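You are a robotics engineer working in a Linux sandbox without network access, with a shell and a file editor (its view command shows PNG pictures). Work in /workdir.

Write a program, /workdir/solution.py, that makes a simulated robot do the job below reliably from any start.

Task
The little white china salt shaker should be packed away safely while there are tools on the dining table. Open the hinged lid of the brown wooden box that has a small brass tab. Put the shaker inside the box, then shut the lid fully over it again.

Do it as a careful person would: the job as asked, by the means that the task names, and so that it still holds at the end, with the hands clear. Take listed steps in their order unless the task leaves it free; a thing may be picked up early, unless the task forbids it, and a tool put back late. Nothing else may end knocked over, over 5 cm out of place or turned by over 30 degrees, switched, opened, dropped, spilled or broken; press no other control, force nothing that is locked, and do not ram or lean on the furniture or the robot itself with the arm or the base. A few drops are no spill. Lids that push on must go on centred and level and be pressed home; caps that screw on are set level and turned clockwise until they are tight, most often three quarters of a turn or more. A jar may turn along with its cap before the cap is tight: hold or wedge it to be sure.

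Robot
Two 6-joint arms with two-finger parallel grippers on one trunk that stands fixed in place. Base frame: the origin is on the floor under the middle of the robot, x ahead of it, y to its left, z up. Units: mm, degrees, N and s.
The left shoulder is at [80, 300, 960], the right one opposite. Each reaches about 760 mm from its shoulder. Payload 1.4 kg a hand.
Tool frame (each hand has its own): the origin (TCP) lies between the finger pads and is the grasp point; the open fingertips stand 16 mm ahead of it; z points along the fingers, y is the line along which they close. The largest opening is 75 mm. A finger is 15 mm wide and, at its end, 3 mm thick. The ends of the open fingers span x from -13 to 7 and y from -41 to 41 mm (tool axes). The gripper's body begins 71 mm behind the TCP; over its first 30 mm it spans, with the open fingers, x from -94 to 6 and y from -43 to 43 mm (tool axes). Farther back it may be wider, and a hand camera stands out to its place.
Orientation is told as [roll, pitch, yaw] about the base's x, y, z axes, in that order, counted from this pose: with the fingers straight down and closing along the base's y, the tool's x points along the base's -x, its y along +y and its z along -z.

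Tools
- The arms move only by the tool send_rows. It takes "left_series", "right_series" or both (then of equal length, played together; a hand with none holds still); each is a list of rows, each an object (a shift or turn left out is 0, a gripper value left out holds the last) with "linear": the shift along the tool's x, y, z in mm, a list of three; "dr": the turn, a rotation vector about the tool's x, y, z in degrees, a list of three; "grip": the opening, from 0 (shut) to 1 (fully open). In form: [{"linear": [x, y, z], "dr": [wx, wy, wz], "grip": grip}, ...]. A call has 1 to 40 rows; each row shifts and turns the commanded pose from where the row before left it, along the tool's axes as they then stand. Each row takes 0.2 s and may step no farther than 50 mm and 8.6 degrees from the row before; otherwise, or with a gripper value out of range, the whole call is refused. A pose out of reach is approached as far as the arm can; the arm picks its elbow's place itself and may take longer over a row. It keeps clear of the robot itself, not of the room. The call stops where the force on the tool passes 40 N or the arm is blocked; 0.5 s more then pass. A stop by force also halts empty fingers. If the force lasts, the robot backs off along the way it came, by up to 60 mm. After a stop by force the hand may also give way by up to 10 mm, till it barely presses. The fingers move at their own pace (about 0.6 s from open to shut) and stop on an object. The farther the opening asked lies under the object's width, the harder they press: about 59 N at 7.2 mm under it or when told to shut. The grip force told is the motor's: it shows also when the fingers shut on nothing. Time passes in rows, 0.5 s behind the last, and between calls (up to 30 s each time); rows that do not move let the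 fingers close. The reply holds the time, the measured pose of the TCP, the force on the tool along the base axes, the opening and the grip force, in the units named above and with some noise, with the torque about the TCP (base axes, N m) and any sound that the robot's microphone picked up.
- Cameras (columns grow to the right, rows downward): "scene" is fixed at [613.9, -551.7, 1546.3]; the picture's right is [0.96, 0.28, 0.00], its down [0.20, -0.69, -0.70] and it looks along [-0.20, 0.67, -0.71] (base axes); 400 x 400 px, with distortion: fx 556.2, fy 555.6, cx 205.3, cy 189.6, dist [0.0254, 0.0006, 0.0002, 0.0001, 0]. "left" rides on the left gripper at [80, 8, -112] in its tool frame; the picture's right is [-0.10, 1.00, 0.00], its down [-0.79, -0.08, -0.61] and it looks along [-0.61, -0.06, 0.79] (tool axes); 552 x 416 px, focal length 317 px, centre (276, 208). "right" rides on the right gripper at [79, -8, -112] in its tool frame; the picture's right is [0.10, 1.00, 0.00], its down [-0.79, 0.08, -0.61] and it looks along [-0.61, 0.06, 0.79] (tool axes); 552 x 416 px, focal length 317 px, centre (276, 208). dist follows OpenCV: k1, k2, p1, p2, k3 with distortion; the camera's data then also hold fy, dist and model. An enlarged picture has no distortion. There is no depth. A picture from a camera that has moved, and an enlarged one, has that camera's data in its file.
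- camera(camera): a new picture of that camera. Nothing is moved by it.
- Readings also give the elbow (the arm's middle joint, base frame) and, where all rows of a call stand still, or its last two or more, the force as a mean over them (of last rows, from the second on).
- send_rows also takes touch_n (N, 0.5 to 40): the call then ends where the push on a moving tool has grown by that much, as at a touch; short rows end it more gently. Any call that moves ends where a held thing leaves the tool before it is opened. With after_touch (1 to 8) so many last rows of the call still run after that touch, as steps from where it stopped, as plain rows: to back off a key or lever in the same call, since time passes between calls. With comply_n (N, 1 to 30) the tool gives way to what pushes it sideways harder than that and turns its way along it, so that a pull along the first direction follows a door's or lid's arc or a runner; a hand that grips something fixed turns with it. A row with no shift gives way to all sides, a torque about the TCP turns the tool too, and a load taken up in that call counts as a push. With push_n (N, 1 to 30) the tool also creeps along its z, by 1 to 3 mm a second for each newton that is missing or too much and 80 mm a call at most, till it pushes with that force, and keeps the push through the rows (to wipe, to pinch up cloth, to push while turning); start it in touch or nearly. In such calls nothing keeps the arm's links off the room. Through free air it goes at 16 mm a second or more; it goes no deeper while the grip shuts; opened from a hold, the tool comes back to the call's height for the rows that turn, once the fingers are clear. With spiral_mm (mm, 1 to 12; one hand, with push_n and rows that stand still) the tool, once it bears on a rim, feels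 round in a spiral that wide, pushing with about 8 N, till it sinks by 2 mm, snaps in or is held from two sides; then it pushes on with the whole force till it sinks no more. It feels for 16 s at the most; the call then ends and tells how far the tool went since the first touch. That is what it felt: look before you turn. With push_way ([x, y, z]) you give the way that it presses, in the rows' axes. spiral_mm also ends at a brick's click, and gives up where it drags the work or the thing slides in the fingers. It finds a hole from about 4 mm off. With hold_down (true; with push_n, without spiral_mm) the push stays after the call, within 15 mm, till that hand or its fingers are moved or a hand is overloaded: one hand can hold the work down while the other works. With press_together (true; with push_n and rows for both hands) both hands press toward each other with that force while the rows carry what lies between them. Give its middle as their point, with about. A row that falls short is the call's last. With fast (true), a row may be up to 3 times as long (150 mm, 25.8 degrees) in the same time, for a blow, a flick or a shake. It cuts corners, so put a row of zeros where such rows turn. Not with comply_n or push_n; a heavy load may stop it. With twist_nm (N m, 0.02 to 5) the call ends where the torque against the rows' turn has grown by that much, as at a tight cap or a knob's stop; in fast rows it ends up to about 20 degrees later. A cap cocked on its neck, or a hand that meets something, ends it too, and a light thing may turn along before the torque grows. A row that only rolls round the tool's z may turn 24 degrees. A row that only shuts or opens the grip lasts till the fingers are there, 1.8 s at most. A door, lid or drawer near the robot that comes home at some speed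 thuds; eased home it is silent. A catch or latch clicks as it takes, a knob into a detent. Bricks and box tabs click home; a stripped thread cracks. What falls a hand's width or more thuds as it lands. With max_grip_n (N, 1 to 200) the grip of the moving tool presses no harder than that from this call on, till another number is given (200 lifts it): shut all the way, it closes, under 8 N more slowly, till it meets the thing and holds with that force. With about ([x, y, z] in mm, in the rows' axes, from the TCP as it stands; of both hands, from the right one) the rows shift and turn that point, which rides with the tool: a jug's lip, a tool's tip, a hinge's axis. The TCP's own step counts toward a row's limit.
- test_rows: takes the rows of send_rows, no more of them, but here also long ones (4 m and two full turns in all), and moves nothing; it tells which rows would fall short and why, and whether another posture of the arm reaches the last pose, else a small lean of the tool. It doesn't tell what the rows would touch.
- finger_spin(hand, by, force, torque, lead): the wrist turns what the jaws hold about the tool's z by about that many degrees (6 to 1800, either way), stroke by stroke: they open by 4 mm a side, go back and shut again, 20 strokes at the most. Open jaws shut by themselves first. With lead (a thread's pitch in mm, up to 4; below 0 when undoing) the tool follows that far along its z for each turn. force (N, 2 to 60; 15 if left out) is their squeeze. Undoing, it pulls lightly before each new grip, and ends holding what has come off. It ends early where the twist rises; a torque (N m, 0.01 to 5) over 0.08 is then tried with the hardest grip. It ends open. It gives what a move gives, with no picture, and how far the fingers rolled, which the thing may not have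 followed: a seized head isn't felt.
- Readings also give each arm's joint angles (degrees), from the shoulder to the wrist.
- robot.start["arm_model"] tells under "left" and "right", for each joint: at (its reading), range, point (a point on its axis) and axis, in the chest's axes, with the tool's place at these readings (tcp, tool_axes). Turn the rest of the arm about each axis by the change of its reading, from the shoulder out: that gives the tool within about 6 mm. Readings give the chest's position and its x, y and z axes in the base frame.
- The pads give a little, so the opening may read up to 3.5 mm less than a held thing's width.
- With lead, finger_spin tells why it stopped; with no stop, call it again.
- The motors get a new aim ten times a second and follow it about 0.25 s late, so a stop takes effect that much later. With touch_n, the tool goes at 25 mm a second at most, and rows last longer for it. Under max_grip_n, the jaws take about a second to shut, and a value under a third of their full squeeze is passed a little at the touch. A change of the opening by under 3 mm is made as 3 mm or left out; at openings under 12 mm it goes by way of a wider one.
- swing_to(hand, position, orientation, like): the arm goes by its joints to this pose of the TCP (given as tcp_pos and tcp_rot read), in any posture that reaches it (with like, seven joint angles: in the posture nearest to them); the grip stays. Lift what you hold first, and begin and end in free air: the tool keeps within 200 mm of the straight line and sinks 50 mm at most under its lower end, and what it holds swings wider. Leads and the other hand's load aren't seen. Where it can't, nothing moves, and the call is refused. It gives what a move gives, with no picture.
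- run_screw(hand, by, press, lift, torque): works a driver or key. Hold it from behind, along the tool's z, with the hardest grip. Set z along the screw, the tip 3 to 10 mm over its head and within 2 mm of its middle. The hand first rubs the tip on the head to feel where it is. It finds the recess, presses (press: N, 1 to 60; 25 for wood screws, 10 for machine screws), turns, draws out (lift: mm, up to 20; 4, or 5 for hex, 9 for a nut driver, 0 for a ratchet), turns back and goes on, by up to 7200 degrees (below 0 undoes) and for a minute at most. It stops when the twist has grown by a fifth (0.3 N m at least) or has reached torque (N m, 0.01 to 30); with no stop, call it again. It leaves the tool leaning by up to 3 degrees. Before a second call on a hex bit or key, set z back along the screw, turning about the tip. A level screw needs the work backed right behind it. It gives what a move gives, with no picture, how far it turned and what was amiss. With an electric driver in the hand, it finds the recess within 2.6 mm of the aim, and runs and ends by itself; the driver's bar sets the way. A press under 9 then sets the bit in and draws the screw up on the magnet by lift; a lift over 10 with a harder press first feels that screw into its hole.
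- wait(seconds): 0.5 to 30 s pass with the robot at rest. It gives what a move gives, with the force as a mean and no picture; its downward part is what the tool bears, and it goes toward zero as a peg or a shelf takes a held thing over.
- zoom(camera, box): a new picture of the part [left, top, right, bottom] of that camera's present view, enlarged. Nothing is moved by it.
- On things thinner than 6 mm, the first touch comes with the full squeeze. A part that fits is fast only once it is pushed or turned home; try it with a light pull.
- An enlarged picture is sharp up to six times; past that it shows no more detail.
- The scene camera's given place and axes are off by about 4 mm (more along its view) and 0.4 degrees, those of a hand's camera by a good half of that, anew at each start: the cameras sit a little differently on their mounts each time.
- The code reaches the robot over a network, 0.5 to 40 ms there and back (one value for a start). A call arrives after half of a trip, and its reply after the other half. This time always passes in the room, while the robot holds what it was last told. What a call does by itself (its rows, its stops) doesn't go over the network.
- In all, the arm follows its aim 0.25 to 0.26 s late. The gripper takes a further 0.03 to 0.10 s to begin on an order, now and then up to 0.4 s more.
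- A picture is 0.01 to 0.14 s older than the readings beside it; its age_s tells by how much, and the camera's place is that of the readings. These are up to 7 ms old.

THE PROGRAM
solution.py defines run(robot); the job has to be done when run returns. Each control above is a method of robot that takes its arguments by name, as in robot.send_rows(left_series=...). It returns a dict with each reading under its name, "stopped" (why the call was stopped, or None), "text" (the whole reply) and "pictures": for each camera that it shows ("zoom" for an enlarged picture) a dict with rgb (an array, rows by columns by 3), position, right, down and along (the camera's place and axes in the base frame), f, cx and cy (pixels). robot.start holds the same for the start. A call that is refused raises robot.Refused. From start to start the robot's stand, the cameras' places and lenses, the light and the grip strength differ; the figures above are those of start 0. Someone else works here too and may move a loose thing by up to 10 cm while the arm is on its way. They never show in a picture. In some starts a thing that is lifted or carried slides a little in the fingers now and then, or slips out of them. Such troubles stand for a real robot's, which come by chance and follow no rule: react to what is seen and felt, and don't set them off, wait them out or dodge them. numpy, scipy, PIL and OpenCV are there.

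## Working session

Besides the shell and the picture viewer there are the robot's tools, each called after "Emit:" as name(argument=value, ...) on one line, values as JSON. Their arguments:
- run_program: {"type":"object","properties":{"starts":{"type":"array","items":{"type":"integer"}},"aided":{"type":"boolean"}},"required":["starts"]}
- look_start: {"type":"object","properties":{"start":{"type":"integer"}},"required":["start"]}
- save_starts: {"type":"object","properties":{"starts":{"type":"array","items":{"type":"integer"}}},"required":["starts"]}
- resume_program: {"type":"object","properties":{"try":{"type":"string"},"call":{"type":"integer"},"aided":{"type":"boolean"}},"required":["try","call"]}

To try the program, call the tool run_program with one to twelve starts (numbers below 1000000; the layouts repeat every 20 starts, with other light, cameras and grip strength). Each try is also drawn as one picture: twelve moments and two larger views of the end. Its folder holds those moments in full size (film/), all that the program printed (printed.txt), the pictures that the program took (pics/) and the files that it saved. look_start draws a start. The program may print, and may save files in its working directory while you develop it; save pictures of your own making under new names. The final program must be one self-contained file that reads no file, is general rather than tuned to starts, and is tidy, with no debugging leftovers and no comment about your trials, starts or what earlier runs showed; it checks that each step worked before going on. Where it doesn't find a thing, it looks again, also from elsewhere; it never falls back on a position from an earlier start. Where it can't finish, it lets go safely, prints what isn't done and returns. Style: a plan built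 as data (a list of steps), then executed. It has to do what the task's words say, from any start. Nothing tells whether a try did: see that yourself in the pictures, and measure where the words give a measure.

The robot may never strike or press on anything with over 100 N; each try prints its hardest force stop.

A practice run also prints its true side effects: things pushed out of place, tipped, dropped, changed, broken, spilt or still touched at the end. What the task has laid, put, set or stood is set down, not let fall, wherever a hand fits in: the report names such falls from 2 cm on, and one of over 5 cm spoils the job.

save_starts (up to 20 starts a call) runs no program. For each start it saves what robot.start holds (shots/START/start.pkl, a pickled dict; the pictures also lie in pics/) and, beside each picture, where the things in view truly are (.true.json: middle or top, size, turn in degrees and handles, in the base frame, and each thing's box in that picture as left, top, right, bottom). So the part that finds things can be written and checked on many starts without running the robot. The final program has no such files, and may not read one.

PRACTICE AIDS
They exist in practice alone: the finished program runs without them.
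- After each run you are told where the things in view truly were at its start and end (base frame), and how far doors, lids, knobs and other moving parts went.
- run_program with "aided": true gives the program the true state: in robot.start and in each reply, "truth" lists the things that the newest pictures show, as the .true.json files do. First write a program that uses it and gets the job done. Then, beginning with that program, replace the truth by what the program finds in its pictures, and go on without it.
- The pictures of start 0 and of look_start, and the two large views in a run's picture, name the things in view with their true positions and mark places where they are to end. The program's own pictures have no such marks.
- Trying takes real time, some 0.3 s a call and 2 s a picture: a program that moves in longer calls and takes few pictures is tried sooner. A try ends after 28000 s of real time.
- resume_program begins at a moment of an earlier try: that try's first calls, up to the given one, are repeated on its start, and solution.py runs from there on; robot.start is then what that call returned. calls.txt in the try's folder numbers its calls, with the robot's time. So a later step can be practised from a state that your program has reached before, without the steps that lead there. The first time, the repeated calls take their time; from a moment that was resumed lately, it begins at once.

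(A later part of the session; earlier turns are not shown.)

```bash
cd /workdir; cat parts/10_geometry.py parts/20_shapes.py parts/30_vision.py
```

```text
import collections
import contextlib
import heapq
import itertools

import cv2
import numpy as np
from scipy.spatial.transform import Rotation

# ---------------------------------------------------------------- geometry

FINGERS_DOWN = np.diag([-1.0, 1.0, -1.0])
UP = np.array([0.0, 0.0, 1.0])


def rot(vector):
    """Rotation matrix of a rotation vector in degrees."""
    return cv2.Rodrigues(np.radians(np.asarray(vector, float)))[0]


def rotvec(matrix):
    return Rotation.from_matrix(matrix).as_rotvec(degrees=True)


def pose(matrix=np.eye(3), place=(0, 0, 0)):
    out = np.eye(4)
    out[:3, :3], out[:3, 3] = matrix, place
    return out


def nudge(values):
    """A frame from a shift and a rotation vector."""
    return pose(rot(values[3:6]), values[:3])


def inv(frame):
    return pose(frame[:3, :3].T, -frame[:3, :3].T @ frame[:3, 3])


def apply(frame, points):
    return np.asarray(points, float) @ frame[:3, :3].T + frame[:3, 3]


def shifted(frame, by):
    """The same frame moved along the base axes."""
    return pose(frame[:3, :3], frame[:3, 3] + by)


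def unit(vectors):
    return vectors / (np.linalg.norm(vectors, axis=-1, keepdims=True) + 1e-12)


def difference(a, b):
    """Shift (mm) and turn (degrees), in base axes, that lead from frame a to frame b."""
    return np.r_[b[:3, 3] - a[:3, 3], rotvec(b[:3, :3] @ a[:3, :3].T)]


def between(a, b, share):
    step = difference(a, b) * share
    return pose(rot(step[3:]) @ a[:3, :3], a[:3, 3] + step[:3])


def steps_between(a, b, pace):
    """How many steps lead from frame a to frame b, each of at most pace mm and a sixth as many degrees."""
    step = difference(a, b)
    return max(1, int(np.ceil(max(np.linalg.norm(step[:3]), 6 * np.linalg.norm(step[3:])) / pace)))


def aimed(heading, tilt, roll=0.0):
    """Tool axes with the fingers tilted up from straight down toward a heading."""
    return rot([0, 0, heading]) @ rot([0, -tilt, 0]) @ FINGERS_DOWN @ rot([0, 0, roll])


def grid(*axes):
    return np.stack(np.meshgrid(*axes, indexing="ij"), -1).reshape(-1, len(axes)).astype(float)


class Chain:
    """Kinematics of one arm."""

    JOINTS = [0, 1, 3, 4, 5, 6]
    STRETCHED_ELBOW = 22.0

    def __init__(self, start, side):
        model = start["arm_model"][side]
        chest = pose(np.array(start["chest axes"]).T, start["chest position"])
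        self.home = np.array(model["at"])[self.JOINTS]
        self.limits = np.array(model["range"])[self.JOINTS] + [1.0, -1.0]
        self.limits[2, 0] = self.STRETCHED_ELBOW
        self.points = apply(chest, np.array(model["point"])[self.JOINTS])
        self.axes = unit(np.array(model["axis"])[self.JOINTS] @ chest[:3, :3].T)
        axes = Rotation.from_matrix(np.array(model["tool_axes"]).T).as_matrix()
        self.tool = chest @ pose(axes, model["tcp"])

    def links(self, angles):
        frames = [np.eye(4)]
        for point, axis, turn in zip(self.points, self.axes, angles - self.home):
            matrix = rot(axis * turn)
            frames.append(frames[-1] @ pose(matrix, point - matrix @ point))
        return np.array(frames[1:])

    def forward(self, angles):
        return self.links(angles)[-1] @ self.tool

    def motion(self, angles):
        """The tool's pose, and its shift and turn for a degree of each joint."""
        links = self.links(angles)
        tool = links[-1] @ self.tool
        axes = np.einsum("nij,nj->ni", links[:, :3, :3], self.axes)
        points = np.einsum("nij,nj->ni", links[:, :3, :3], self.points) + links[:, :3, 3]
        return tool, np.c_[np.radians(np.cross(axes, tool[:3, 3] - points)), axes].T

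    def solve(self, goal, angles, errors=0.0, free=False):
        """Joint readings for a tool pose, given their errors, and by how much (mm) they miss it."""
        weight = np.array([1, 1, 1, 4, 4, 4])
        low, high = (angles - 1, angles + 1) if free else self.limits.T
        for _ in range(25):
            tool, jacobian = self.motion(angles + errors)
            miss, jacobian = difference(tool, goal) * weight, jacobian * weight[:, None]
            if np.linalg.norm(miss) < 0.02:
                break
            step = np.linalg.solve(jacobian.T @ jacobian + 0.02 * np.eye(6), jacobian.T @ miss)
            angles = np.clip(angles + step * min(1, 25 / np.abs(step).max()), low, high)
        return angles, np.linalg.norm(miss)


# ---------------------------------------------------------------- shapes

TABLE_HEIGHT = 750.0

# The box's frame: origin under its middle, x along the hinge, the tab toward -y.
BODY = np.array([[-75, -50, 0], [75, 50, 90.0]])
HOLLOW = np.array([[-71, -46, 5.5], [71, 46, 90.0]])
LID = np.array([[-75, -50, 91], [75, 50, 99.2]])
TAB = np.array([[-16, -66.3, 92.5], [16, -50, 98]])
LABEL = np.array([[-42, -50.3, 24], [42, -50.3, 49.5]])
HINGE = np.array([0, 50, 99.0])
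LID_OPEN = 100.0
ROUNDING = 1.5
EDGE_NOISE = 2.5


def lid_frame(angle):
    """Carries the shut lid to this opening angle, in the box's frame."""
    matrix = rot([-angle, 0, 0])
    return pose(matrix, HINGE - matrix @ HINGE)


def walls():
    blocks = []
    for axis, end in ((0, 0), (0, 1), (1, 0), (1, 1), (2, 0)):
        block = BODY.copy()
        block[1 - end, axis] = HOLLOW[end, axis]
        blocks.append(block)
    return blocks


def block_edges(block, rounding, step=4.0):
    """Rows of (point on the rounding's axis, one face normal, the other, piece of edge) along a block's edges."""
    inner, axes, rows = block + [[rounding], [-rounding]], np.eye(3), []
    for k in range(3):
        i, j, length = (k + 1) % 3, (k + 2) % 3, np.ptp(inner[:, k])
        count = int(np.ceil(length / step))
        for a, b, share in grid([0, 1], [0, 1], (np.arange(count) + 0.5) / max(count, 1)):
            point = np.zeros(3)
            point[[i, j, k]] = inner[int(a), i], inner[int(b), j], inner[0, k] + share * length
            rows.append([point, axes[i] * (2 * a - 1), axes[j] * (2 * b - 1), axes[k] * length / count])
    return np.array(rows)


def blocked(eye, points, blocks):
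    """Which points are hidden from the eye by any of these blocks."""
    blocks = np.array(blocks) + [[0.9], [-0.9]]
    crossing = (blocks[:, :, None] - eye) / (points - eye + 1e-9)
    enter, leave = crossing.min(1).max(2), crossing.max(1).min(2)
    return ((enter < leave) & (enter < 1) & (leave > 0)).any(0)


def edge_contour(edges, eye, rounding):
    """Where rounded edges show from the eye: points, directions, outward normals and weights."""
    centre, first, second, along = edges.transpose(1, 0, 2)
    sight, corner = eye - centre, (first + second) / 2 ** 0.5
    facing = 1 * ((sight * first).sum(1) > rounding) + ((sight * second).sum(1) > rounding)
    rim = unit(np.cross(along, sight))
    rim *= np.sign((rim * corner).sum(1))[:, None]
    outward = np.where(facing[:, None] == 1, rim, corner)
    return centre + rounding * outward, along, outward, np.array([0, 1, 0.15])[facing]


WALLS = walls()
BODY_EDGES = block_edges(BODY, ROUNDING)
LID_EDGES = np.vstack([block_edges(LID, ROUNDING, 2.5), block_edges(TAB, ROUNDING, 2)])
LABEL_EDGES = block_edges(LABEL, 0)
LABEL_EDGES = LABEL_EDGES[LABEL_EDGES[:, 1:3, 1].sum(1) < 0]
MOUTH_EDGES = block_edges(HOLLOW, 0)
MOUTH_EDGES = MOUTH_EDGES[MOUTH_EDGES[:, 1:3, 2].sum(1) > 0] * [[1, 1, 1], [-1, -1, 1], [-1, -1, 1], [1, 1, 1]]


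def behind_box(eye, points, angle):
    """Which points (box frame) the box or its lid hides from the eye."""
    to_lid = inv(lid_frame(angle))
    return blocked(eye, points, WALLS) | blocked(apply(to_lid, eye), apply(to_lid, points), [LID, TAB])


def box_outline(box, angle):
    """Outline of the box, given its frame in the camera's frame and its lid's angle."""
    eye, lid = inv(box)[:3, 3], lid_frame(angle)
    points, along, outward, weight = edge_contour(LID_EDGES, apply(inv(lid), eye), ROUNDING)
    seam = (LID_EDGES[:, 0, 2] < LID[:, 2].mean()) & (LID_EDGES[:, 0, 1] > LID[0, 1]) & (LID_EDGES[:, 1:3, 2].sum(1) < 0)
    parts = [(apply(lid, points), along @ lid[:3, :3].T, outward @ lid[:3, :3].T, weight * ~(seam & (angle < 8)))]
    points, along, outward, weight = edge_contour(BODY_EDGES, eye, ROUNDING)
    top = BODY_EDGES[:, 1:3, 2].sum(1) > 0
    # Seen at a slant, the varnish mirrors the tablecloth and the edges near the foot fade.
    squareness = (BODY_EDGES[:, 1:3] * unit(eye - points)[:, None]).sum(2).max(1)
    weight *= np.where(points[:, 2] < 5, 0.1 + 0.9 * ramp(squareness, 0.15, 0.45), 1)
    parts.append((points, along, outward, np.where(top, (weight > 0) * 0.5 * (angle > 8), weight)))
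    points, along, outward, weight = edge_contour(MOUTH_EDGES, eye, 0)
    parts.append((points, along, outward, (weight > 0) * 0.5 * (angle > 8)))
    points, first, second, along = LABEL_EDGES.transpose(1, 0, 2)
    facing = unit(eye - LABEL.mean(0))[1] < -0.08
    parts.append((points, along, (first + second) * [1, 0, 1], np.full(len(points), 1.0 * facing)))
    points, along, outward, weight = map(np.concatenate, zip(*parts))
    weight *= ~behind_box(eye, points, angle)
    pale = np.arange(len(points)) >= len(points) - len(LABEL_EDGES)
    return Outline(apply(box, points), along @ box[:3, :3].T, outward @ box[:3, :3].T, weight, pale)


# The shaker's frame: origin under its foot, z up its axis. Its profile is a list of (radius, height).
SHAKER = np.array([[0, 0], [18, 0], [18.9, 2], [20, 51.3], [14, 61.7], [14.7, 62.2], [14.7, 72], [13.3, 74.6], [11, 75],
                   [0, 75]])
SHAKER_RADIUS = 19.3
SHAKER_MIDDLE = 27.0
SHAKER_HULL = np.array([[r * np.cos(a), r * np.sin(a), z] for a in np.arange(12) * np.pi / 6
                        for r, z in ((19, 0), (19.3, 17), (19.7, 34), (20, 51), (15, 63), (15, 75))])


def shaker_outline(shaker, box, angle):
    """Outline of the shaker where the box doesn't hide it, given both frames in the camera's frame."""
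    eye = inv(shaker)[:3, 3]
    distance, bearing = np.hypot(*eye[:2]), np.arctan2(eye[1], eye[0])
    normals = unit(np.diff(SHAKER, axis=0))[:, ::-1] * [1, -1]
    limits = (SHAKER[:-1, 0] - normals[:, 1] * (eye[2] - SHAKER[:-1, 1]) / (normals[:, 0] + 1e-9)) / distance
    rows = []
    for k, (a, b) in enumerate(zip(SHAKER, SHAKER[1:])):
        count = int((b[1] - a[1]) / 2.2)
        for side, share in grid([-1, 1], (np.arange(count) + 0.5) / max(count, 1)):
            turn = side * np.arccos(np.clip(limits[k], -1, 1))
            rows.append([*(a + share * (b - a)), turn, 0, *(b - a) / count, *normals[k], abs(limits[k]) < 1])
        for turn in np.radians(np.arange(5, 360, 10)) if k else ():
            rim = (np.cos(turn) > limits[k - 1]) != (np.cos(turn) > limits[k])
            rows.append([*a, turn, np.radians(10) * a[0], 0, 0, *unit(normals[k - 1] + normals[k]), 0.7 * rim])
    radius, height, turn, around, *slope, out, up, weight = np.array(rows).T
    radial = np.c_[np.cos(bearing + turn), np.sin(bearing + turn), 0 * turn]
    points = radius[:, None] * radial + height[:, None] * UP
    along = around[:, None] * np.cross(UP, radial) + slope[0][:, None] * radial + slope[1][:, None] * UP
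    probes = points + np.arange(2, 50, 4)[:, None, None] * unit(eye - points)
    inside = np.hypot(probes[..., 0], probes[..., 1]) < np.interp(probes[..., 2], *SHAKER.T[::-1]) - 1.2
    outward = out[:, None] * radial + up[:, None] * UP
    hidden = inside.any(0) | behind_box(inv(box)[:3, 3], apply(inv(box) @ shaker, points), angle)
    turned = shaker[:3, :3].T
    return Outline(apply(shaker, points), along @ turned, outward @ turned, weight * ~hidden, height < 56)


def hand_parts(opening):
    """Convex pieces of the hand that its camera sees, in the tool's frame."""
    parts = [grid([7, -94], [-55, 55], [-57, -100])]
    for side in (-1, 1):
        inner = opening / 2
        tip = grid([7, -13], [inner, inner + 4], [17])
        base = grid([7, -90], [inner, inner + 33], [-62])
        parts.append(np.vstack([tip, base]) * [1, side, 1])
    return parts


def hand_cloud(opening):
    """Points on the fingers, the gripper's body and its camera, in the tool's frame."""
    depth = np.arange(-16, 70, 4.0)
    thick = np.interp(depth, [-16, 8, 27, 48, 62], [3, 6.5, 13, 21, 28])
    back = np.interp(depth, [-16, -9, 8, 42, 60], [-6, -12, -25, -58, -92])
    parts = [np.c_[7 + share * (back - 7), side * (opening / 2 + outer * thick), -depth]
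             for share, side, outer in grid([0, 0.3, 1], [-1, 1], [0, 1])]
    parts.append(grid([6, -94], np.linspace(-43, 43, 9), [-72, -82, -92]))
    parts.append(grid([-14, -74], [-25, 0, 25], np.arange(-105, -280, -15)))
    parts.append(grid(np.arange(-10, 80, 5), [-12, 12], [-117, -129]))
    parts.append(grid([70, 87, 104], [-20, 0, 20], [-105, -122, -139]))
    return np.vstack(parts)


FINGER_PROFILE = np.array([[-23.5, 0, -8], [-11, 0, 8.9], [-5, 0, 14.9], [6, 0, 14.8], [6, 2.9, 13.3], [6, 6.4, -8],
                           [6, 13.1, -27]])


def finger_outline(tool, opening):
    """Outline of the two fingertips, given the tool's frame in the camera's frame."""
    points, along, outward = [], [], []
    for side in (-1, 1):
        corners = (FINGER_PROFILE + [0, opening / 2, 0]) * [1, side, 1]
        middle = np.array([-5, side * (opening / 2 + 3), -15])
        for a, b, count in zip(corners, corners[1:], (8, 4, 4, 2, 8, 6)):
            line = a + (b - a) * ((np.arange(count) + 0.5) / count)[:, None]
            points.append(line)
            along.append(np.tile((b - a) / count, (count, 1)))
            outward.append(unit(line - middle))
    points, along, outward = map(np.concatenate, (points, along, outward))
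    return Outline(apply(tool, points), along @ tool[:3, :3].T, outward @ tool[:3, :3].T, 1.5)


# ---------------------------------------------------------------- pictures

def sample(image, pixels):
    """Bilinear look-up at an array of (column, row) places."""
    flat = np.float32(pixels).reshape(-1, 2)
    padded = np.vstack([flat, np.zeros((1024 - len(flat) % 1024, 2), np.float32)]).reshape(-1, 1024, 2)
    values = cv2.remap(image, padded, None, cv2.INTER_LINEAR, borderMode=cv2.BORDER_REPLICATE)
    return values.reshape((-1,) + image.shape[2:])[:len(flat)].reshape(pixels.shape[:-1] + image.shape[2:])


def ramp(values, zero, one):
    return np.clip((values - zero) / (one - zero), 0, 1)


def told_camera(picture):
    axes = np.c_[picture["right"], picture["down"], picture["along"]]
    return pose(Rotation.from_matrix(axes).as_matrix(), picture["position"])


class View:
    """An undistorted picture and its colour classes; camera gives the camera's true frame for a belief."""

    def __init__(self, picture, camera=None):
        self.f = picture["f"]
        self.centre = np.array([picture["cx"], picture["cy"]]) - 0.5
        self.rgb = picture["rgb"]
        if picture.get("dist") is not None:
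            ideal = np.array([[self.f, 0, self.centre[0]], [0, self.f, self.centre[1]], [0, 0, 1]])
            lens = ideal.copy()
            lens[1, 1] = picture.get("fy", self.f)
            self.rgb = cv2.undistort(self.rgb, lens, np.array(picture["dist"], float), None, ideal)
        self.camera = camera or (lambda belief: told_camera(picture) @ nudge(belief["scene"]))
        self.log = cv2.GaussianBlur(np.log(np.float32(self.rgb) + 20), (0, 0), 0.8)
        red, green, blue = cv2.split(self.log)
        self.cloth = ramp(green - red, 0.25, 0.5) * ramp(green, 3.7, 4.0)
        self.wood = ramp(red - green, -0.15, 0.05) * ramp(red - green, 0.75, 0.6) * ramp(green - blue, 0.05, 0.15)
        self.pale = (ramp(np.abs(red - green + 0.03), 0.4, 0.25) * ramp(np.abs(green - blue - 0.05), 0.35, 0.22)
                     * ramp(green, 4.4, 4.7))
        self.free = np.zeros(red.shape, np.float32)
        self.free[3:-3, 3:-3] = 1
        self.ridges = None

    def pixels(self, points):
        """Where points given in the camera's frame show."""
        return self.centre + self.f * points[..., :2] / np.maximum(points[..., 2:], 1.0)

    def hide(self, points, margin=4):
        """Rules out what the convex hull of these points (camera frame) covers."""
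        hull = cv2.convexHull(np.int32(np.round(self.pixels(points))))
        cv2.fillConvexPoly(self.free, hull, 0)
        cv2.polylines(self.free, [hull], True, 0, 2 * margin)

    def edge_near(self, pixels, normals):
        """How much of an edge across these normals lies within a few pixels, from 0 to 1."""
        if self.ridges is None:
            smooth = cv2.GaussianBlur(self.log, (0, 0), 1.0)
            across, down = cv2.Sobel(smooth, -1, 1, 0) / 8, cv2.Sobel(smooth, -1, 0, 1) / 8
            slopes = [np.linalg.norm(across * np.float32(np.cos(a)) + down * np.float32(np.sin(a)), axis=2)
                      for a in np.arange(8) * np.pi / 8]
            sharp = [ramp(slopes[k] - 1.5 * slopes[(k + 4) % 8], 0.01, 0.06) for k in range(8)]
            self.ridges = np.array([cv2.GaussianBlur(cv2.dilate(s, np.ones((3, 3))), (0, 0), 2) for s in sharp])
        way = np.int32(np.round(np.arctan2(normals[..., 1], normals[..., 0]) * 8 / np.pi)) % 8
        column = np.clip(np.int32(pixels[..., 0] + 0.5), 0, self.free.shape[1] - 1)
        row = np.clip(np.int32(pixels[..., 1] + 0.5), 0, self.free.shape[0] - 1)
        return self.ridges[way, row, column]


class Outline:
    """Points on the edges that a model should show, in the camera's frame.

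    along is the piece of edge that each point stands for; pale marks the edges of white parts.
    """

    def __init__(self, points, along, outward, weight, pale=False):
        self.points, self.along, self.outward = points, along, outward
        self.weight = weight * np.ones(len(points))
        self.pale = pale * np.ones(len(points))

    def drawn(self, view):
        """Pixels, outward normals and weights; a point weighs by the length of edge in sight that it stands for."""
        pixels = view.pixels(self.points)
        tangent = view.pixels(self.points + self.along) - pixels
        normals = unit(tangent[:, ::-1] * [1, -1])
        outward = view.pixels(self.points + self.outward) - pixels
        normals *= np.where((normals * outward).sum(1) < 0, -1, 1)[:, None]
        seen = (sample(view.free, pixels) > 0.99) & (self.points[:, 2] > 25)
        return pixels, normals, self.weight * seen * np.minimum(np.linalg.norm(tangent, axis=1) / 4, 3)

    def grain(self, view):
        """The pixels by which an edge may miss its point though the model fits."""
        return np.clip(0.4 * view.f / np.maximum(self.points[:, 2], 25), 1, 2.5)


def edge_offsets(view, pixels, normals, pale, reach):
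    """Distance along each normal to the most likely edge, and how clear that edge is."""
    steps = np.arange(-reach.max() - 1.5, reach.max() + 1.6, 0.5)
    sideways = np.array([-3, -1.5, 0, 1.5, 3])[:, None] * (normals[:, ::-1] * [1, -1])[:, None, None]
    line = pixels[:, None] + steps[:, None] * normals[:, None]
    colours = sample(view.log, line[:, :, None] + sideways).mean(2)
    change = colours[:, :-4] - colours[:, 4:]
    steps, line = steps[2:-2], line[:, 2:-2]
    strength = np.linalg.norm(change, axis=2)
    allowed = (change.sum(2) * pale[:, None] >= 0) * (1 - sample(view.cloth, line - 2.5 * normals[:, None]))
    allowed *= np.abs(steps) <= reach[:, None]
    before, here, after = strength[:, :-2], strength[:, 1:-1], strength[:, 2:]
    clear = (here >= before) * (here > after) * ramp(here, 0.05, 0.3) * allowed[:, 1:-1]
    best = (clear * np.exp(-(steps[1:-1] / reach[:, None]) ** 2)).argmax(1)
    at = np.arange(len(best)), best
    fine = 0.25 * (before[at] - after[at]) / np.minimum(before[at] - 2 * here[at] + after[at], -1e-6)
    return steps[1:-1][best] + np.clip(fine, -0.5, 0.5), clear[at]


def pixel_slopes(view, outline_at, state):
    """How the outline's pixels move with each number of the state."""
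    here, *nudged = [view.pixels(outline_at(state + step).points) for step in 0.01 * np.eye(len(state) + 1, len(state), -1)]
    return (np.stack(nudged, -1) - here[..., None]) / 0.01


def rough_fits(view, outline_at, mean, cover, count=3, draws=1000):
    """A few distinct states, drawn from the belief, whose outlines lie near edges of the right colours."""
    outline, spread, random = outline_at(mean), np.linalg.cholesky(cover), np.random.default_rng(0)
    pixels, normals, weight = outline.drawn(view)
    picks = np.searchsorted(np.cumsum(weight), (np.arange(120) + 0.5) / 120 * weight.sum())
    motion, normals = pixel_slopes(view, outline_at, mean)[picks] @ spread, normals[picks]
    wooden, gap = (outline.weight[picks] > 0.5) & (outline.pale[picks] == 0), 4 * normals
    guesses = random.standard_normal((draws, len(mean))) * np.linspace(0, 2, draws)[:, None] ** 0.5
    for jitter in (0.45, 0.25, 0.12, 0):
        moved = pixels[picks] + np.tensordot(guesses, motion, (1, 2))
        spilt = sample(view.cloth, moved - gap)
        border = sample(view.cloth, moved + gap) + sample(view.wood, moved - gap) - sample(view.wood, moved + gap)
        merit = view.edge_near(moved, normals) * (1 - spilt) - 0.5 * spilt + 0.3 * wooden * border
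        score = (merit * sample(view.free, moved)).mean(1) - 0.002 * (guesses ** 2).sum(1)
        if jitter:
            kept = guesses[np.argsort(-score)[:draws // 20]]
            tries = np.repeat(kept, 19, 0)
            guesses = np.vstack([kept, tries + jitter * random.standard_normal(tries.shape)])
    for _ in range(count):
        best = score.argmax()
        score[np.abs(((moved - moved[best]) * normals).sum(2)).mean(1) < 2] = -np.inf
        yield mean + spread @ guesses[best]


def fit_outline(view, outline_at, mean, cover):
    """Updates a Gaussian belief so that the model's outline lies on the picture's edges.

    Returns the new mean and covariance and a score: the share of the outline that was found, less if that is
    far from where it was expected, NaN if none is in sight.
    """
    expected = outline_at(mean).drawn(view)[2].sum()
    if expected < 12:
        return mean, cover, np.nan
    stiffness, results = np.linalg.inv(cover), [(-1, mean, cover, 0.0)]
    for state in rough_fits(view, outline_at, mean, cover):
        for turn, reach in enumerate((10, 8, 6, 4, 3, 2.5, 2.5)):
            outline = outline_at(state)
            pixels, normals, weight = outline.drawn(view)
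            if turn % 3 == 0:
                motion = pixel_slopes(view, outline_at, state)
            use = np.flatnonzero(weight)
            if not len(use):
                break
            weight, grain = weight[use], outline.grain(view)[use]
            offset, clear = edge_offsets(view, pixels[use], normals[use], outline.pale[use], np.maximum(reach, 2.5 * grain))
            jacobian = np.einsum("ni,nik->nk", normals[use], motion[use])
            step = np.zeros(len(state))
            for _ in range(5):
                left = offset - jacobian @ step
                trust = weight * clear / (1 + (left / np.maximum(1.2 * grain, reach / 3)) ** 2) ** 2
                trust /= (EDGE_NOISE * grain) ** 2
                information = stiffness + jacobian.T @ (trust[:, None] * jacobian)
                step = np.linalg.solve(information, jacobian.T @ (trust * offset) + stiffness @ (mean - state))
            state = state + step
        else:
            found = weight @ (ramp(clear, 0, 0.4) * ramp(np.abs(left) / grain, 2, 0.7))
            share = found / max(weight.sum(), 0.6 * expected)
            surprise = (state - mean) @ stiffness @ (state - mean)
            score = share - 0.01 * max(surprise - 15, 0)
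            results.append((share - 0.002 * surprise, state, np.linalg.inv(information), score))
    return max(results, key=lambda result: result[0])[1:]
```

```bash
cd /workdir; cat parts/40_belief.py parts/45_search.py parts/50_arm.py; cat dev/build.sh dev/spy.py dev/trace.py
```

```text
# ---------------------------------------------------------------- belief

JOINT_ERROR = np.array([1.2, 2.5, 2.5, 3.0, 2.0, 1.5])
TOOL_ERROR = np.array([2.5, 2.5, 2.5, 0.5, 0.5, 0.5])
SCENE_ERROR = np.array([5, 5, 7, 0.5, 0.5, 0.5])
PICTURE_ERROR = np.array([0.4, 0.4, 0.4, 0.1, 0.1, 0.1, 0.1])


class Belief:
    """One Gaussian over the errors of the arms and cameras and the places of the things."""

    SPREADS = {"left joints": JOINT_ERROR, "left tool": TOOL_ERROR, "right joints": JOINT_ERROR,
               "right tool": TOOL_ERROR, "scene": SCENE_ERROR,
               "table": [30], "box": [1, 1, 1], "lid": [1], "shaker": [1] * 6}

    def __init__(self):
        ends = np.cumsum([len(spread) for spread in self.SPREADS.values()])
        self.at = {name: np.arange(end - len(self.SPREADS[name]), end) for name, end in zip(self.SPREADS, ends)}
        self.mean = np.zeros(ends[-1])
        self.mean[self.at["table"]] = TABLE_HEIGHT
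        self.cover = np.diag(np.concatenate(list(self.SPREADS.values())) ** 2)
        self.posture = np.eye(3)

    def __getitem__(self, name):
        return self.mean[self.at[name]]

    def __setitem__(self, name, values):
        self.mean[self.at[name]] = values

    def copy(self):
        other = Belief()
        other.adopt(self)
        return other

    def adopt(self, other):
        self.mean, self.cover, self.posture = other.mean.copy(), other.cover.copy(), other.posture

    def fade(self, name, kept, spread):
        """Keeps this share of what is known of a part and adds fresh doubt."""
        at = self.at[name]
        self.cover[at] *= kept
        self.cover[:, at] *= kept
        self.cover[at, at] += np.square(spread)

    def reset(self, name, values, spread):
        self[name] = values
        self.fade(name, 0, spread)

    def loosen(self, name, spread):
        self.fade(name, 1, spread)

    @property
    def table(self):
        return self["table"][0]

    @property
    def lid(self):
        return self["lid"][0]

    def box(self):
        x, y, yaw = self["box"]
        return pose(rot([0, 0, yaw]), [x, y, self.table])

    def shaker(self):
        values = self["shaker"]
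        return pose(rot(values[3:]) @ self.posture, values[:3] + self.table * UP)

    def put_shaker(self, frame, spread):
        self.posture = frame[:3, :3]
        self.reset("shaker", [*(frame[:3, 3] - self.table * UP), 0, 0, 0], spread)

    def slopes(self, function):
        """How a function of the belief changes with each of its numbers."""
        here, other, columns = function(self), self.copy(), []
        for step in 0.01 * np.eye(len(self.mean)):
            other.mean = self.mean + step
            columns.append((function(other) - here) / 0.01)
        return np.array(columns).T

    def pin(self, name, camera):
        """Ties a thing's place on the table to its line of sight, however the camera and the table's height err."""
        sight = apply(inv(camera(self)), [*self[name][:2], self.table])

        def crossing(belief):
            frame = camera(belief)
            ray = frame[:3, :3] @ sight
            return (frame[:3, 3] + ray * (belief.table - frame[2, 3]) / ray[2])[:2]

        mix = np.eye(len(self.mean))
        mix[self.at[name][:2]] += self.slopes(crossing)
        self.cover = mix @ self.cover @ mix.T

    def observe(self, view, thing, outline):
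        """Returns the belief after fitting a thing's outline in a view, and the share of it that was found.

        thing gives its frame for a belief; outline takes that frame in the camera's frame and the lid's angle.
        """
        seen = inv(view.camera(self)) @ thing(self)

        def measure(belief):
            offset = inv(seen) @ inv(view.camera(belief)) @ thing(belief)
            return np.r_[difference(np.eye(4), offset), belief.lid]

        prior, slopes, after = measure(self), self.slopes(measure), self.copy()
        doubt = slopes @ self.cover @ slopes.T + np.diag(PICTURE_ERROR ** 2)
        found, left, share = fit_outline(view, lambda s: outline(seen @ nudge(s), s[6]), prior, doubt)
        gain = self.cover @ slopes.T @ np.linalg.inv(doubt)
        after.mean = self.mean + gain @ (found - prior)
        for _ in range(2):
            bend = measure(after) - prior - slopes @ (after.mean - self.mean)
            after.mean = self.mean + gain @ (found - prior - bend)
        after.cover = self.cover - gain @ (doubt - left) @ gain.T
        after.cover = (after.cover + after.cover.T) / 2
        return after, share

    def fit_box(self, view):
        return self.observe(view, Belief.box, box_outline)

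    def fit_shaker(self, view):
        box = inv(self.shaker()) @ self.box()
        return self.observe(view, Belief.shaker, lambda shaker, angle: shaker_outline(shaker, shaker @ box, angle))
# ---------------------------------------------------------------- searching

SEARCH_AREA = grid(np.arange(250, 1000, 4), np.arange(-550, 550, 4))
SHAKER_STRAY = 300.0


def shown_mean(view, camera, image, points, in_sight=True):
    """Mean of an image over the last axis of points (base frame), and the share of them that is in sight."""
    local = apply(inv(camera), points)
    pixels = view.pixels(local)
    seen = sample(view.free, pixels) * (local[..., 2] > 30) * in_sight
    return (sample(image, pixels) * seen).sum(-1) / (seen.sum(-1) + 1e-6), seen.mean(-1)


def best_apart(places, scores, count, apart):
    """Indices of the best scores above 0 whose places lie apart."""
    scores, picks = scores.copy(), []
    while len(picks) < count and len(scores) and scores.max() > 0:
        picks.append(scores.argmax())
        scores[np.linalg.norm(places - places[picks[-1]], axis=1) < apart] = 0
    return picks


def box_candidates(view, belief):
    """Likely (x, y, yaw) of the box: brown all through, with tablecloth round its foot."""
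    camera, places = view.camera(belief), SEARCH_AREA[(SEARCH_AREA % 12 < 4).all(1)]
    places = np.c_[places, np.full(len(places), belief.table)]
    brown, seen = shown_mean(view, camera, view.wood, places[:, None] + grid([-25, 25], [-25, 25], [30, 70]))
    places = places[(brown > 0.6) & (seen > 0.4)]
    if not len(places):
        return []
    inside = grid([-68, -25, 25, 68], [-43, 0, 43], [8, 50, 88])
    ring = np.vstack([grid([-88, 88], [-40, -13, 13, 40], [0]), grid([-65, -33, 0, 33, 65], [-63, 63], [0])])
    sides = np.round(ring / [88, 63, 1] * 0.51)
    rows = []
    for yaw in range(-90, 90, 10):
        turn = rot([0, 0, yaw]).T
        brown, seen = shown_mean(view, camera, view.wood, places[:, None] + inside @ turn)
        green = shown_mean(view, camera, view.cloth, places[:, None] + inside @ turn)[0]
        points = places[:, None] + ring @ turn
        facing = ((camera[:3, 3] - points) * (sides @ turn)).sum(2) > 0
        cloth, shown = shown_mean(view, camera, view.cloth, points[:, :, None])
        around = (cloth * shown * facing).sum(1) / ((shown * facing).sum(1) + 1)
        rows.append(np.c_[places[:, :2], np.full(len(places), yaw), brown - 2 * green + around + 0.3 * seen - 1.2])
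    rows = np.vstack(rows)
    return rows[best_apart(rows[:, :3] * [1, 1, 1.5], rows[:, 3], 3, 45), :3]


def resting_places(belief, near, lying):
    """Middles of the shaker's body, standing or lying on the table, near a place if one is given."""
    places = np.c_[SEARCH_AREA, np.full(len(SEARCH_AREA), belief.table)]
    if near is not None:
        places = places[np.linalg.norm((places - near)[:, :2], axis=1) < SHAKER_STRAY]
    beside_box = (np.abs(apply(inv(belief.box()), places)[:, :2]) > BODY[1, :2] + 14).any(1)
    return places[beside_box] + UP * (SHAKER_RADIUS if lying else SHAKER_MIDDLE)


def shaker_candidates(view, belief, near, lying):
    """Likely frames of the shaker: a pale band of its size that is not pale all round."""
    camera, to_box = view.camera(belief), inv(belief.box())

    def mean_of(image, points):
        hidden = behind_box(apply(to_box, camera[:3, 3]), apply(to_box, points).reshape(-1, 3), belief.lid)
        return shown_mean(view, camera, image, points, ~hidden.reshape(points.shape[:-1]))

    middles = resting_places(belief, near, lying)
    spread = grid([0], [0], [0, 15] if lying else [-12, 3, 18])
    middles = middles[shown_mean(view, camera, view.pale, middles[:, None] + spread)[0] > 0.3]
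    if not len(middles):
        return []
    postures = [rot([0, 0, turn]) @ rot([0, 90, 0]) for turn in range(0, 360, 20)] if lying else [np.eye(3)]
    sight, scores = unit(camera[:3, 3] - middles), []
    for axis in np.array(postures)[:, :, 2]:
        across = unit(np.cross(axis, sight)) * np.where(sight @ axis < 0, -1, 1)[:, None]
        axes = np.stack([np.cross(across, axis), across, 0 * across + axis], 1)

        def pale_at(*spans):
            return mean_of(view.pale, middles[:, None] + (grid(*spans) - SHAKER_MIDDLE * UP) @ axes)

        body, seen = pale_at([0], [-13, 0, 13], [6, 16, 26, 36, 46])
        beside = sum(pale_at([0], [side], [5, 18, 32, 45])[0] for side in (-25, 25))
        below = pale_at([22], [-10, 0, 10], [-6])[0]
        above = pale_at([0], [-20, 20], [66, 74])[0] + pale_at([-10], [-10, 10], [84, 94])[0]
        scores.append(body - 0.5 * beside - 0.3 * (below + above) + 0.3 * seen - 0.4)
    scores = np.array(scores)
    return [pose(postures[scores[:, k].argmax()], middles[k]) @ pose(place=-SHAKER_MIDDLE * UP)
            for k in best_apart(middles, scores.max(0), 3, 25)]


class Cloth:
    """Where bare tablecloth has been seen."""

    def __init__(self):
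        self.bare = np.zeros(len(SEARCH_AREA), bool)

    def note(self, view, belief):
        points = np.c_[SEARCH_AREA, np.full(len(SEARCH_AREA), belief.table)]
        self.bare |= np.multiply(*shown_mean(view, view.camera(belief), view.cloth, points[:, None])) > 0.5

    def is_bare_along(self, places):
        """Whether the shaker's foot finds nothing in its way from the first of these places through the others."""
        track = np.vstack([np.linspace(a, b, 25) for a, b in itertools.pairwise(np.array(places)[:, :2])])
        track = track[np.linalg.norm(track - track[0], axis=1) > 2 * SHAKER_RADIUS]
        return all(self.bare[np.linalg.norm(SEARCH_AREA - place, axis=1) < 15].mean() > 0.6 for place in track)


def white_in_box(view, belief):
    """Whether a white patch shows through the mouth of the open box, which is brown inside."""
    camera, box = view.camera(belief), belief.box()
    mouth = grid(np.arange(-64, 65, 2), np.arange(-40, 41, 2), [HOLLOW[1, 2]])
    red, green, _ = cv2.split(view.log)
    white = ramp(green, 4.95, 5.2) * ramp(np.abs(red - green), 0.2, 0.1)
    in_sight = ~behind_box(apply(inv(box), camera[:3, 3]), mouth, belief.lid)
    share, seen = shown_mean(view, camera, white, apply(box, mouth), in_sight)
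    return share * seen > 0.01
# ---------------------------------------------------------------- arms

FULL_OPENING = 75.0
FULL_SQUEEZE = 200.0
FRICTION_LAG = np.array([0.22, 0.8, 0.42, 0.33, 0.22, 0.22])  # degrees by which a moving joint trails its aim
MISS_WEIGHT = np.array([1, 1, 1, 0.8, 0.8, 0.8])
SETTLING_ROWS = 4


class Arm:
    """Moves one hand by its believed true pose and takes pictures with its camera."""

    def __init__(self, robot, side, belief):
        self.robot, self.side, self.belief = robot, side, belief
        self.chain = Chain(robot.start, side)
        self.angles, self.lag = self.chain.home, np.zeros(6)
        self.take(robot.start)
        self.mount = self.told_mount = inv(self.tool()) @ told_camera(robot.start["pictures"][side])
        self.parking = shifted(self.tool(), [-20, 40 if side == "right" else -40, 100])

    def take(self, reply):
        """Takes over the readings of a reply."""
        def reading(name):
            return np.array(reply[f"{self.side}_{name}"], float)

        axes = Rotation.from_euler("xyz", reading("tcp_rot"), degrees=True).as_matrix() @ FINGERS_DOWN
        before = self.chain.forward(self.angles)
        read = pose(axes, reading("tcp_pos"))
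        self.angles = self.chain.solve(read, reading("joint angles")[Chain.JOINTS], free=True)[0]
        self.opening, self.squeeze = float(reading("gripper_width")), float(reading("gripper_force"))
        kept = np.exp(-np.linalg.norm(difference(before, read) * [1, 1, 1, 3, 3, 3]) / 400)
        self.belief[f"{self.side} tool"] *= kept
        self.belief.fade(f"{self.side} tool", kept, TOOL_ERROR * np.sqrt(1 - kept ** 2))

    def tool(self, belief=None):
        """Where the tool truly is."""
        belief = belief or self.belief
        return self.chain.forward(self.angles + belief[f"{self.side} joints"]) @ nudge(belief[f"{self.side} tool"])

    def camera(self, belief=None):
        return self.tool(belief) @ self.mount

    def angles_for(self, goal, near=None):
        """The joint readings that put the tool truly at this pose, and by how much they miss it."""
        return self.chain.solve(goal @ inv(nudge(self.belief[f"{self.side} tool"])),
                                self.angles if near is None else near, self.belief[f"{self.side} joints"])

    def waypoints(self, goals, pace):
        """Joint readings, one for each row, on straight lines through these true poses."""
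        start, path = self.tool(), [self.angles]
        for goal in goals:
            count = steps_between(start, goal, pace)
            for share in np.arange(1, count + 1) / count:
                path.append(self.angles_for(between(start, goal, share), path[-1])[0])
            start = goal
        return path[1:]

    def correction(self, goal):
        """Joint changes toward a nearby pose; joints that would have to turn back against their friction are spared."""
        jacobian = self.chain.motion(self.angles + self.belief[f"{self.side} joints"])[1] * MISS_WEIGHT[:, None]
        miss, options = difference(self.tool(), goal) * MISS_WEIGHT, []
        for used in grid(*[[0, 1]] * 6):
            part = jacobian * used
            step = np.linalg.solve(part.T @ part + 0.3 * np.eye(6), part.T @ miss)
            backlash = used * (np.sign(step) * FRICTION_LAG - self.lag)
            options.append((np.sum((part @ step - miss) ** 2) + np.sum((0.15 * jacobian * backlash) ** 2), step))
        return min(options, key=lambda option: option[0])[1]

    def follow(self, path, opening=None):
        """Passes through joint readings, leading each joint by its lag, and settles. False if the arm was stopped."""
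        start, lag = self.angles, self.lag
        aims, rows = [start + lag], []
        for angles, step in zip(path, np.diff([start, *path], axis=0)):
            lag = lag + ramp(np.abs(step), 0.01, 0.05) * (np.sign(step) * FRICTION_LAG - lag)
            aims.append(angles + lag)
        for a, b in itertools.pairwise(map(self.chain.forward, aims)):
            count = steps_between(a, b, 45)
            for k in range(count):
                step = difference(np.eye(4), inv(between(a, b, k / count)) @ between(a, b, (k + 1) / count))
                rows.append({"linear": step[:3].tolist(), "dr": step[3:].tolist()})
        if opening is not None:
            rows[0]["grip"] = opening / FULL_OPENING
        rows += [{"linear": [0, 0, 0]}] * SETTLING_ROWS
        for first in range(0, len(rows), 40):
            reply = self.robot.send_rows(**{f"{self.side}_series": rows[first:first + 40]})
            if reply["stopped"]:
                break
        self.take(reply)
        stuck = np.abs(self.angles - start) < 0.1
        self.lag = np.where(stuck, np.clip(aims[-1] - self.angles, -FRICTION_LAG, FRICTION_LAG), lag)
        if reply["stopped"]:
            self.lag = np.zeros(6)
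        return not reply["stopped"]

    def miss(self, goal):
        return np.linalg.norm(difference(self.tool(), goal) * MISS_WEIGHT)

    def move(self, *goals, pace=30, within=None, opening=None):
        """Goes through these poses and, if asked, corrects until the last is met within so many mm."""
        free = self.follow(self.waypoints(goals, pace), opening)
        for _ in range(4 if within else 0):
            if free and self.miss(goals[-1]) > within:
                free = self.follow([self.angles + self.correction(goals[-1])])
        return free

    def grip(self, opening, force=FULL_SQUEEZE):
        rows = [{"grip": opening / FULL_OPENING}]
        self.take(self.robot.send_rows(**{f"{self.side}_series": rows}, max_grip_n=force))

    def rest(self, seconds):
        self.take(self.robot.wait(seconds=seconds))

    def look(self):
        """A picture from the hand's camera, with the hand itself ruled out."""
        view = View(self.robot.camera(camera=self.side)["pictures"][self.side], self.camera)
        for part in hand_parts(self.opening):
            view.hide(apply(inv(self.mount), part))
        return view

    def calibrate(self):
        """Finds the camera's place on the hand from the fingertips in its picture."""
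        view = self.look()
        view.free[3:-3, 3:-3] = 1
        view.cloth[:] = 0
        doubt = np.diag([3, 3, 3, 0.3, 0.3, 0.3]) ** 2
        fix, _, share = fit_outline(
            view, lambda s: finger_outline(inv(self.told_mount @ nudge(s)), self.opening), np.zeros(6), doubt)
        if share > 0.6:
            self.mount = self.told_mount @ nudge(fix)
        return share > 0.6

#!/bin/bash
# build.sh [extra files]: concatenates parts (and dev extras) into solution.py
cd /workdir
python3 - "$@" <<'P'
import sys,glob
fs=sorted(glob.glob('parts/*.py'))+sys.argv[1:]
open('solution.py','w').write('\n\n\n'.join(open(f).read().strip('\n') for f in fs)+'\n')
P
python3 -c "exec(open('/workdir/solution.py').read())"
import pickle
np.set_printoptions(precision=1,suppress=True,linewidth=200)
class Spy:
    def __init__(s,robot): s.r=robot; s.start=robot.start; s.Refused=robot.Refused; s.log=[('start',{},robot.start)]; s.truth={}; s.note(robot.start); s.fits=[]
    def note(s,o):
        s.last=o
        if o.get('truth'):
            t=o['truth']; s.truth={x['name']:x for x in (t['things'] if isinstance(t,dict) else t)}
        extra=[l for l in o['text'].split('\n') if not l.startswith(('left','right','chest','clock','truth','{','['))]
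        if o.get('stopped') or any('sound' in l or 'thud' in l or 'click' in l for l in extra): print('   !!',o.get('stopped'),[l[:150] for l in extra])
    def __getattr__(s,n):
        def f(**k):
            o=getattr(s.r,n)(**k); s.log.append((n,k,o)); s.note(o); return o
        return f
    def save(s): pickle.dump((s.log,s.fits),open('log.pkl','wb'))
    def tr(s):
        out=' |'
        t=s.truth.get('recipe box lid')
        if t: out+=f" L{t['now']:.0f}"
        for n in ('recipe box','salt shaker'):
            t=s.truth.get(n)
            if t: out+=f" {n[-3:]}{[int(x) for x in t['centre']]}"+(f" y{t['yaw']:.0f}" if n[-1]=='x' else '')+(f" TILT{t['tilt']}" if t['tilt'] else '')
        return out
# dev only: logs every fit and move to trace.txt / log.pkl
import time as _time, traceback as _tb, sys as _sys
_run=run; _fit=fit_outline; _View=View; _S={}
class View(_View):
    def __init__(s,p,c=None): _View.__init__(s,p,c); s.idx=len(_S['spy'].log)-1 if 'spy' in _S else 0
def _w(*a): _S['f'].write(' '.join(str(x) for x in a)+'\n'); _S['f'].flush()
def fit_outline(view,outline_at,mean,cover,**k):
    r=_fit(view,outline_at,mean,cover,**k); spy=_S['spy']
    names=[f.name for f in _tb.extract_stack()[:-1] if f.name in('calibrate','see_box','search_box','see_shaker','search_shaker','glance','see_held','see_lid')]
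    o=outline_at(r[0]); u,n,w=o.drawn(view); tag=names[-1]
    spy.fits.append((tag,view.idx,u[w>0].astype(np.float32),r[2],w.sum()))
    _w(f'  fit{len(spy.fits)-1} {tag} sh {r[2]:.2f} n{w.sum():.0f} s{(r[0]-mean)@np.linalg.solve(cover,r[0]-mean):.0f} d',(r[0]-mean)[:6],f'lid {r[0][6]:.1f}' if 'box' in tag or 'lid' in tag else '',spy.tr())
    return r
_move=Arm.move
def _p(s,*goals,**k):
    n=len(_S['spy'].log); r=_move(s,*goals,**k); e=difference(s.tool(),goals[-1])
    _w(f' mv{len(_S["spy"].log)-1} {s.side[0]} n{len(goals)} c{len(_S["spy"].log)-n} in{k.get("within")}',s.tool()[:3,3],'e',e[:3],f'{np.linalg.norm(e[3:]):.1f}d w{s.opening} f{s.squeeze}','' if r else 'STOP '+str(_S['spy'].last['stopped']))
    return r
Arm.move=_p
_held=Job.see_held
def _h(s,v): _held(s,v); T=inv(s.held); _w('  held',T[:3,3],f'tilt {np.degrees(np.arccos(-T[2,2])):.0f} w{s.arm.opening}')
Job.see_held=_h
_grip=Arm.grip
def _g(s,o,*k): _grip(s,o,*k); _w(f' grip{len(_S["spy"].log)-1} {o} -> {s.opening} f{s.squeeze}')
Arm.grip=_g
def _wrap(f,name):
    def g(job,*a):
        _w('==',name,f'{_time.time()-_S["t"]:.0f}s'); _S['job']=job
        try: return f(job,*a)
        except Trouble as t: _w('TROUBLE',t); raise
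    return g
PLAN=[s._replace(action=_wrap(s.action,s.name),check=s.check and _wrap(s.check,'check')) for s in PLAN]
for _n in ('choose_grasp','choose_tab_headings'):
    def _m(f,n=_n):
        def g(*a,**k): r=f(*a,**k); _w(' ',n,r); return r
        return g
    globals()[_n]=_m(globals()[_n])
def run(robot):
    _S['f']=open('trace.txt','w'); _S['t']=_time.time(); spy=_S['spy']=Spy(robot)
    try: _run(spy)
    finally: _w('END',f'{_time.time()-_S["t"]:.0f}s'); spy.save()


_use=Job.use
def _u(job,side): _S['job']=job; return _use(job,side)
Job.use=_u
_bare=Cloth.is_bare_along
def _b(s,places):
    r=_bare(s,places); im=np.uint8(s.bare.reshape(-1,275)*200); im=cv2.cvtColor(cv2.resize(im,None,fx=4,fy=4,interpolation=0),cv2.COLOR_GRAY2BGR)
    px=lambda p:(int(p[1]+552),int(p[0]-248))
    for a,b in zip(places,places[1:]): cv2.line(im,px(a),px(b),(0,0,255),2)
    cv2.polylines(im,[np.array([px(p) for p in apply(_S['job'].belief.box(),[[-75,-50,0],[75,-50,0],[75,50,0],[-75,50,0]])])],True,(255,0,0))
    _S['nb']=_S.get('nb',0)+1; cv2.imwrite(f'bare{_S["nb"]}.png',im[150:600,280:850]); _w('  bare',r,[np.round(p[:2]).tolist() for p in places]); return r
Cloth.is_bare_along=_b
```

```bash
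cd /workdir; cat dev/tr.sh; grep -n "==\|TROUBLE" runs/030_start31/trace.txt | head -60
```

```text
#!/bin/bash
# tr.sh RUN FROM [N]: compact trace from a step on
sed -n "/== $2/,\$p" /workdir/runs/$1*/trace.txt | grep -vE "see_lid|see_box" | sed -E 's/ d \[[^]]*\]//; s/ +\| L[-0-9]+ box\[[^]]*\] y[-0-9]+//; s/ +/ /g' | cut -c1-170 | head -${3:-60}
3:== find the box 1s
10:== look at the box from close by 11s
19:== open the lid 30s
49:== check 168s
58:== pick up the shaker 176s
88:TROUBLE the fingers didn't meet the cap squarely
90:== pick up the shaker 252s
121:== check 327s
122:== carry the shaker to the box's front 327s
124:== check 328s
125:== stand the shaker in the box 328s
138:TROUBLE the box or its lid isn't where it should be
139:== look at the box from close by 362s
193:== carry the shaker to the box's front 419s
194:== check 419s
195:== stand the shaker in the box 419s
214:TROUBLE the shaker hung askew in the fingers
215:== find the shaker 475s
218:== open the lid 480s
222:TROUBLE no free way for the hand
223:== open the lid 504s
228:TROUBLE no free way for the hand
229:== open the lid 536s
233:TROUBLE no free way for the hand
234:== open the lid 556s
240:TROUBLE the hand was stopped on its way
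241:== open the lid 602s
247:TROUBLE the box or its lid isn't where it should be
248:== look at the box from close by 619s
261:== bring the shaker within reach 652s
304:== check 769s
310:== pick up the shaker 782s
312:TROUBLE the shaker is out of reach
315:== bring the shaker within reach 797s
359:== check 887s
364:== pick up the shaker 903s
366:TROUBLE the shaker is out of reach
369:== bring the shaker within reach 919s
414:== check 1040s
419:== pick up the shaker 1055s
421:TROUBLE the shaker is out of reach
424:== bring the shaker within reach 1070s
467:== check 1204s
472:== pick up the shaker 1219s
474:TROUBLE the shaker is out of reach
477:== bring the shaker within reach 1232s
521:== check 1357s
526:== pick up the shaker 1372s
528:TROUBLE the shaker is out of reach
```

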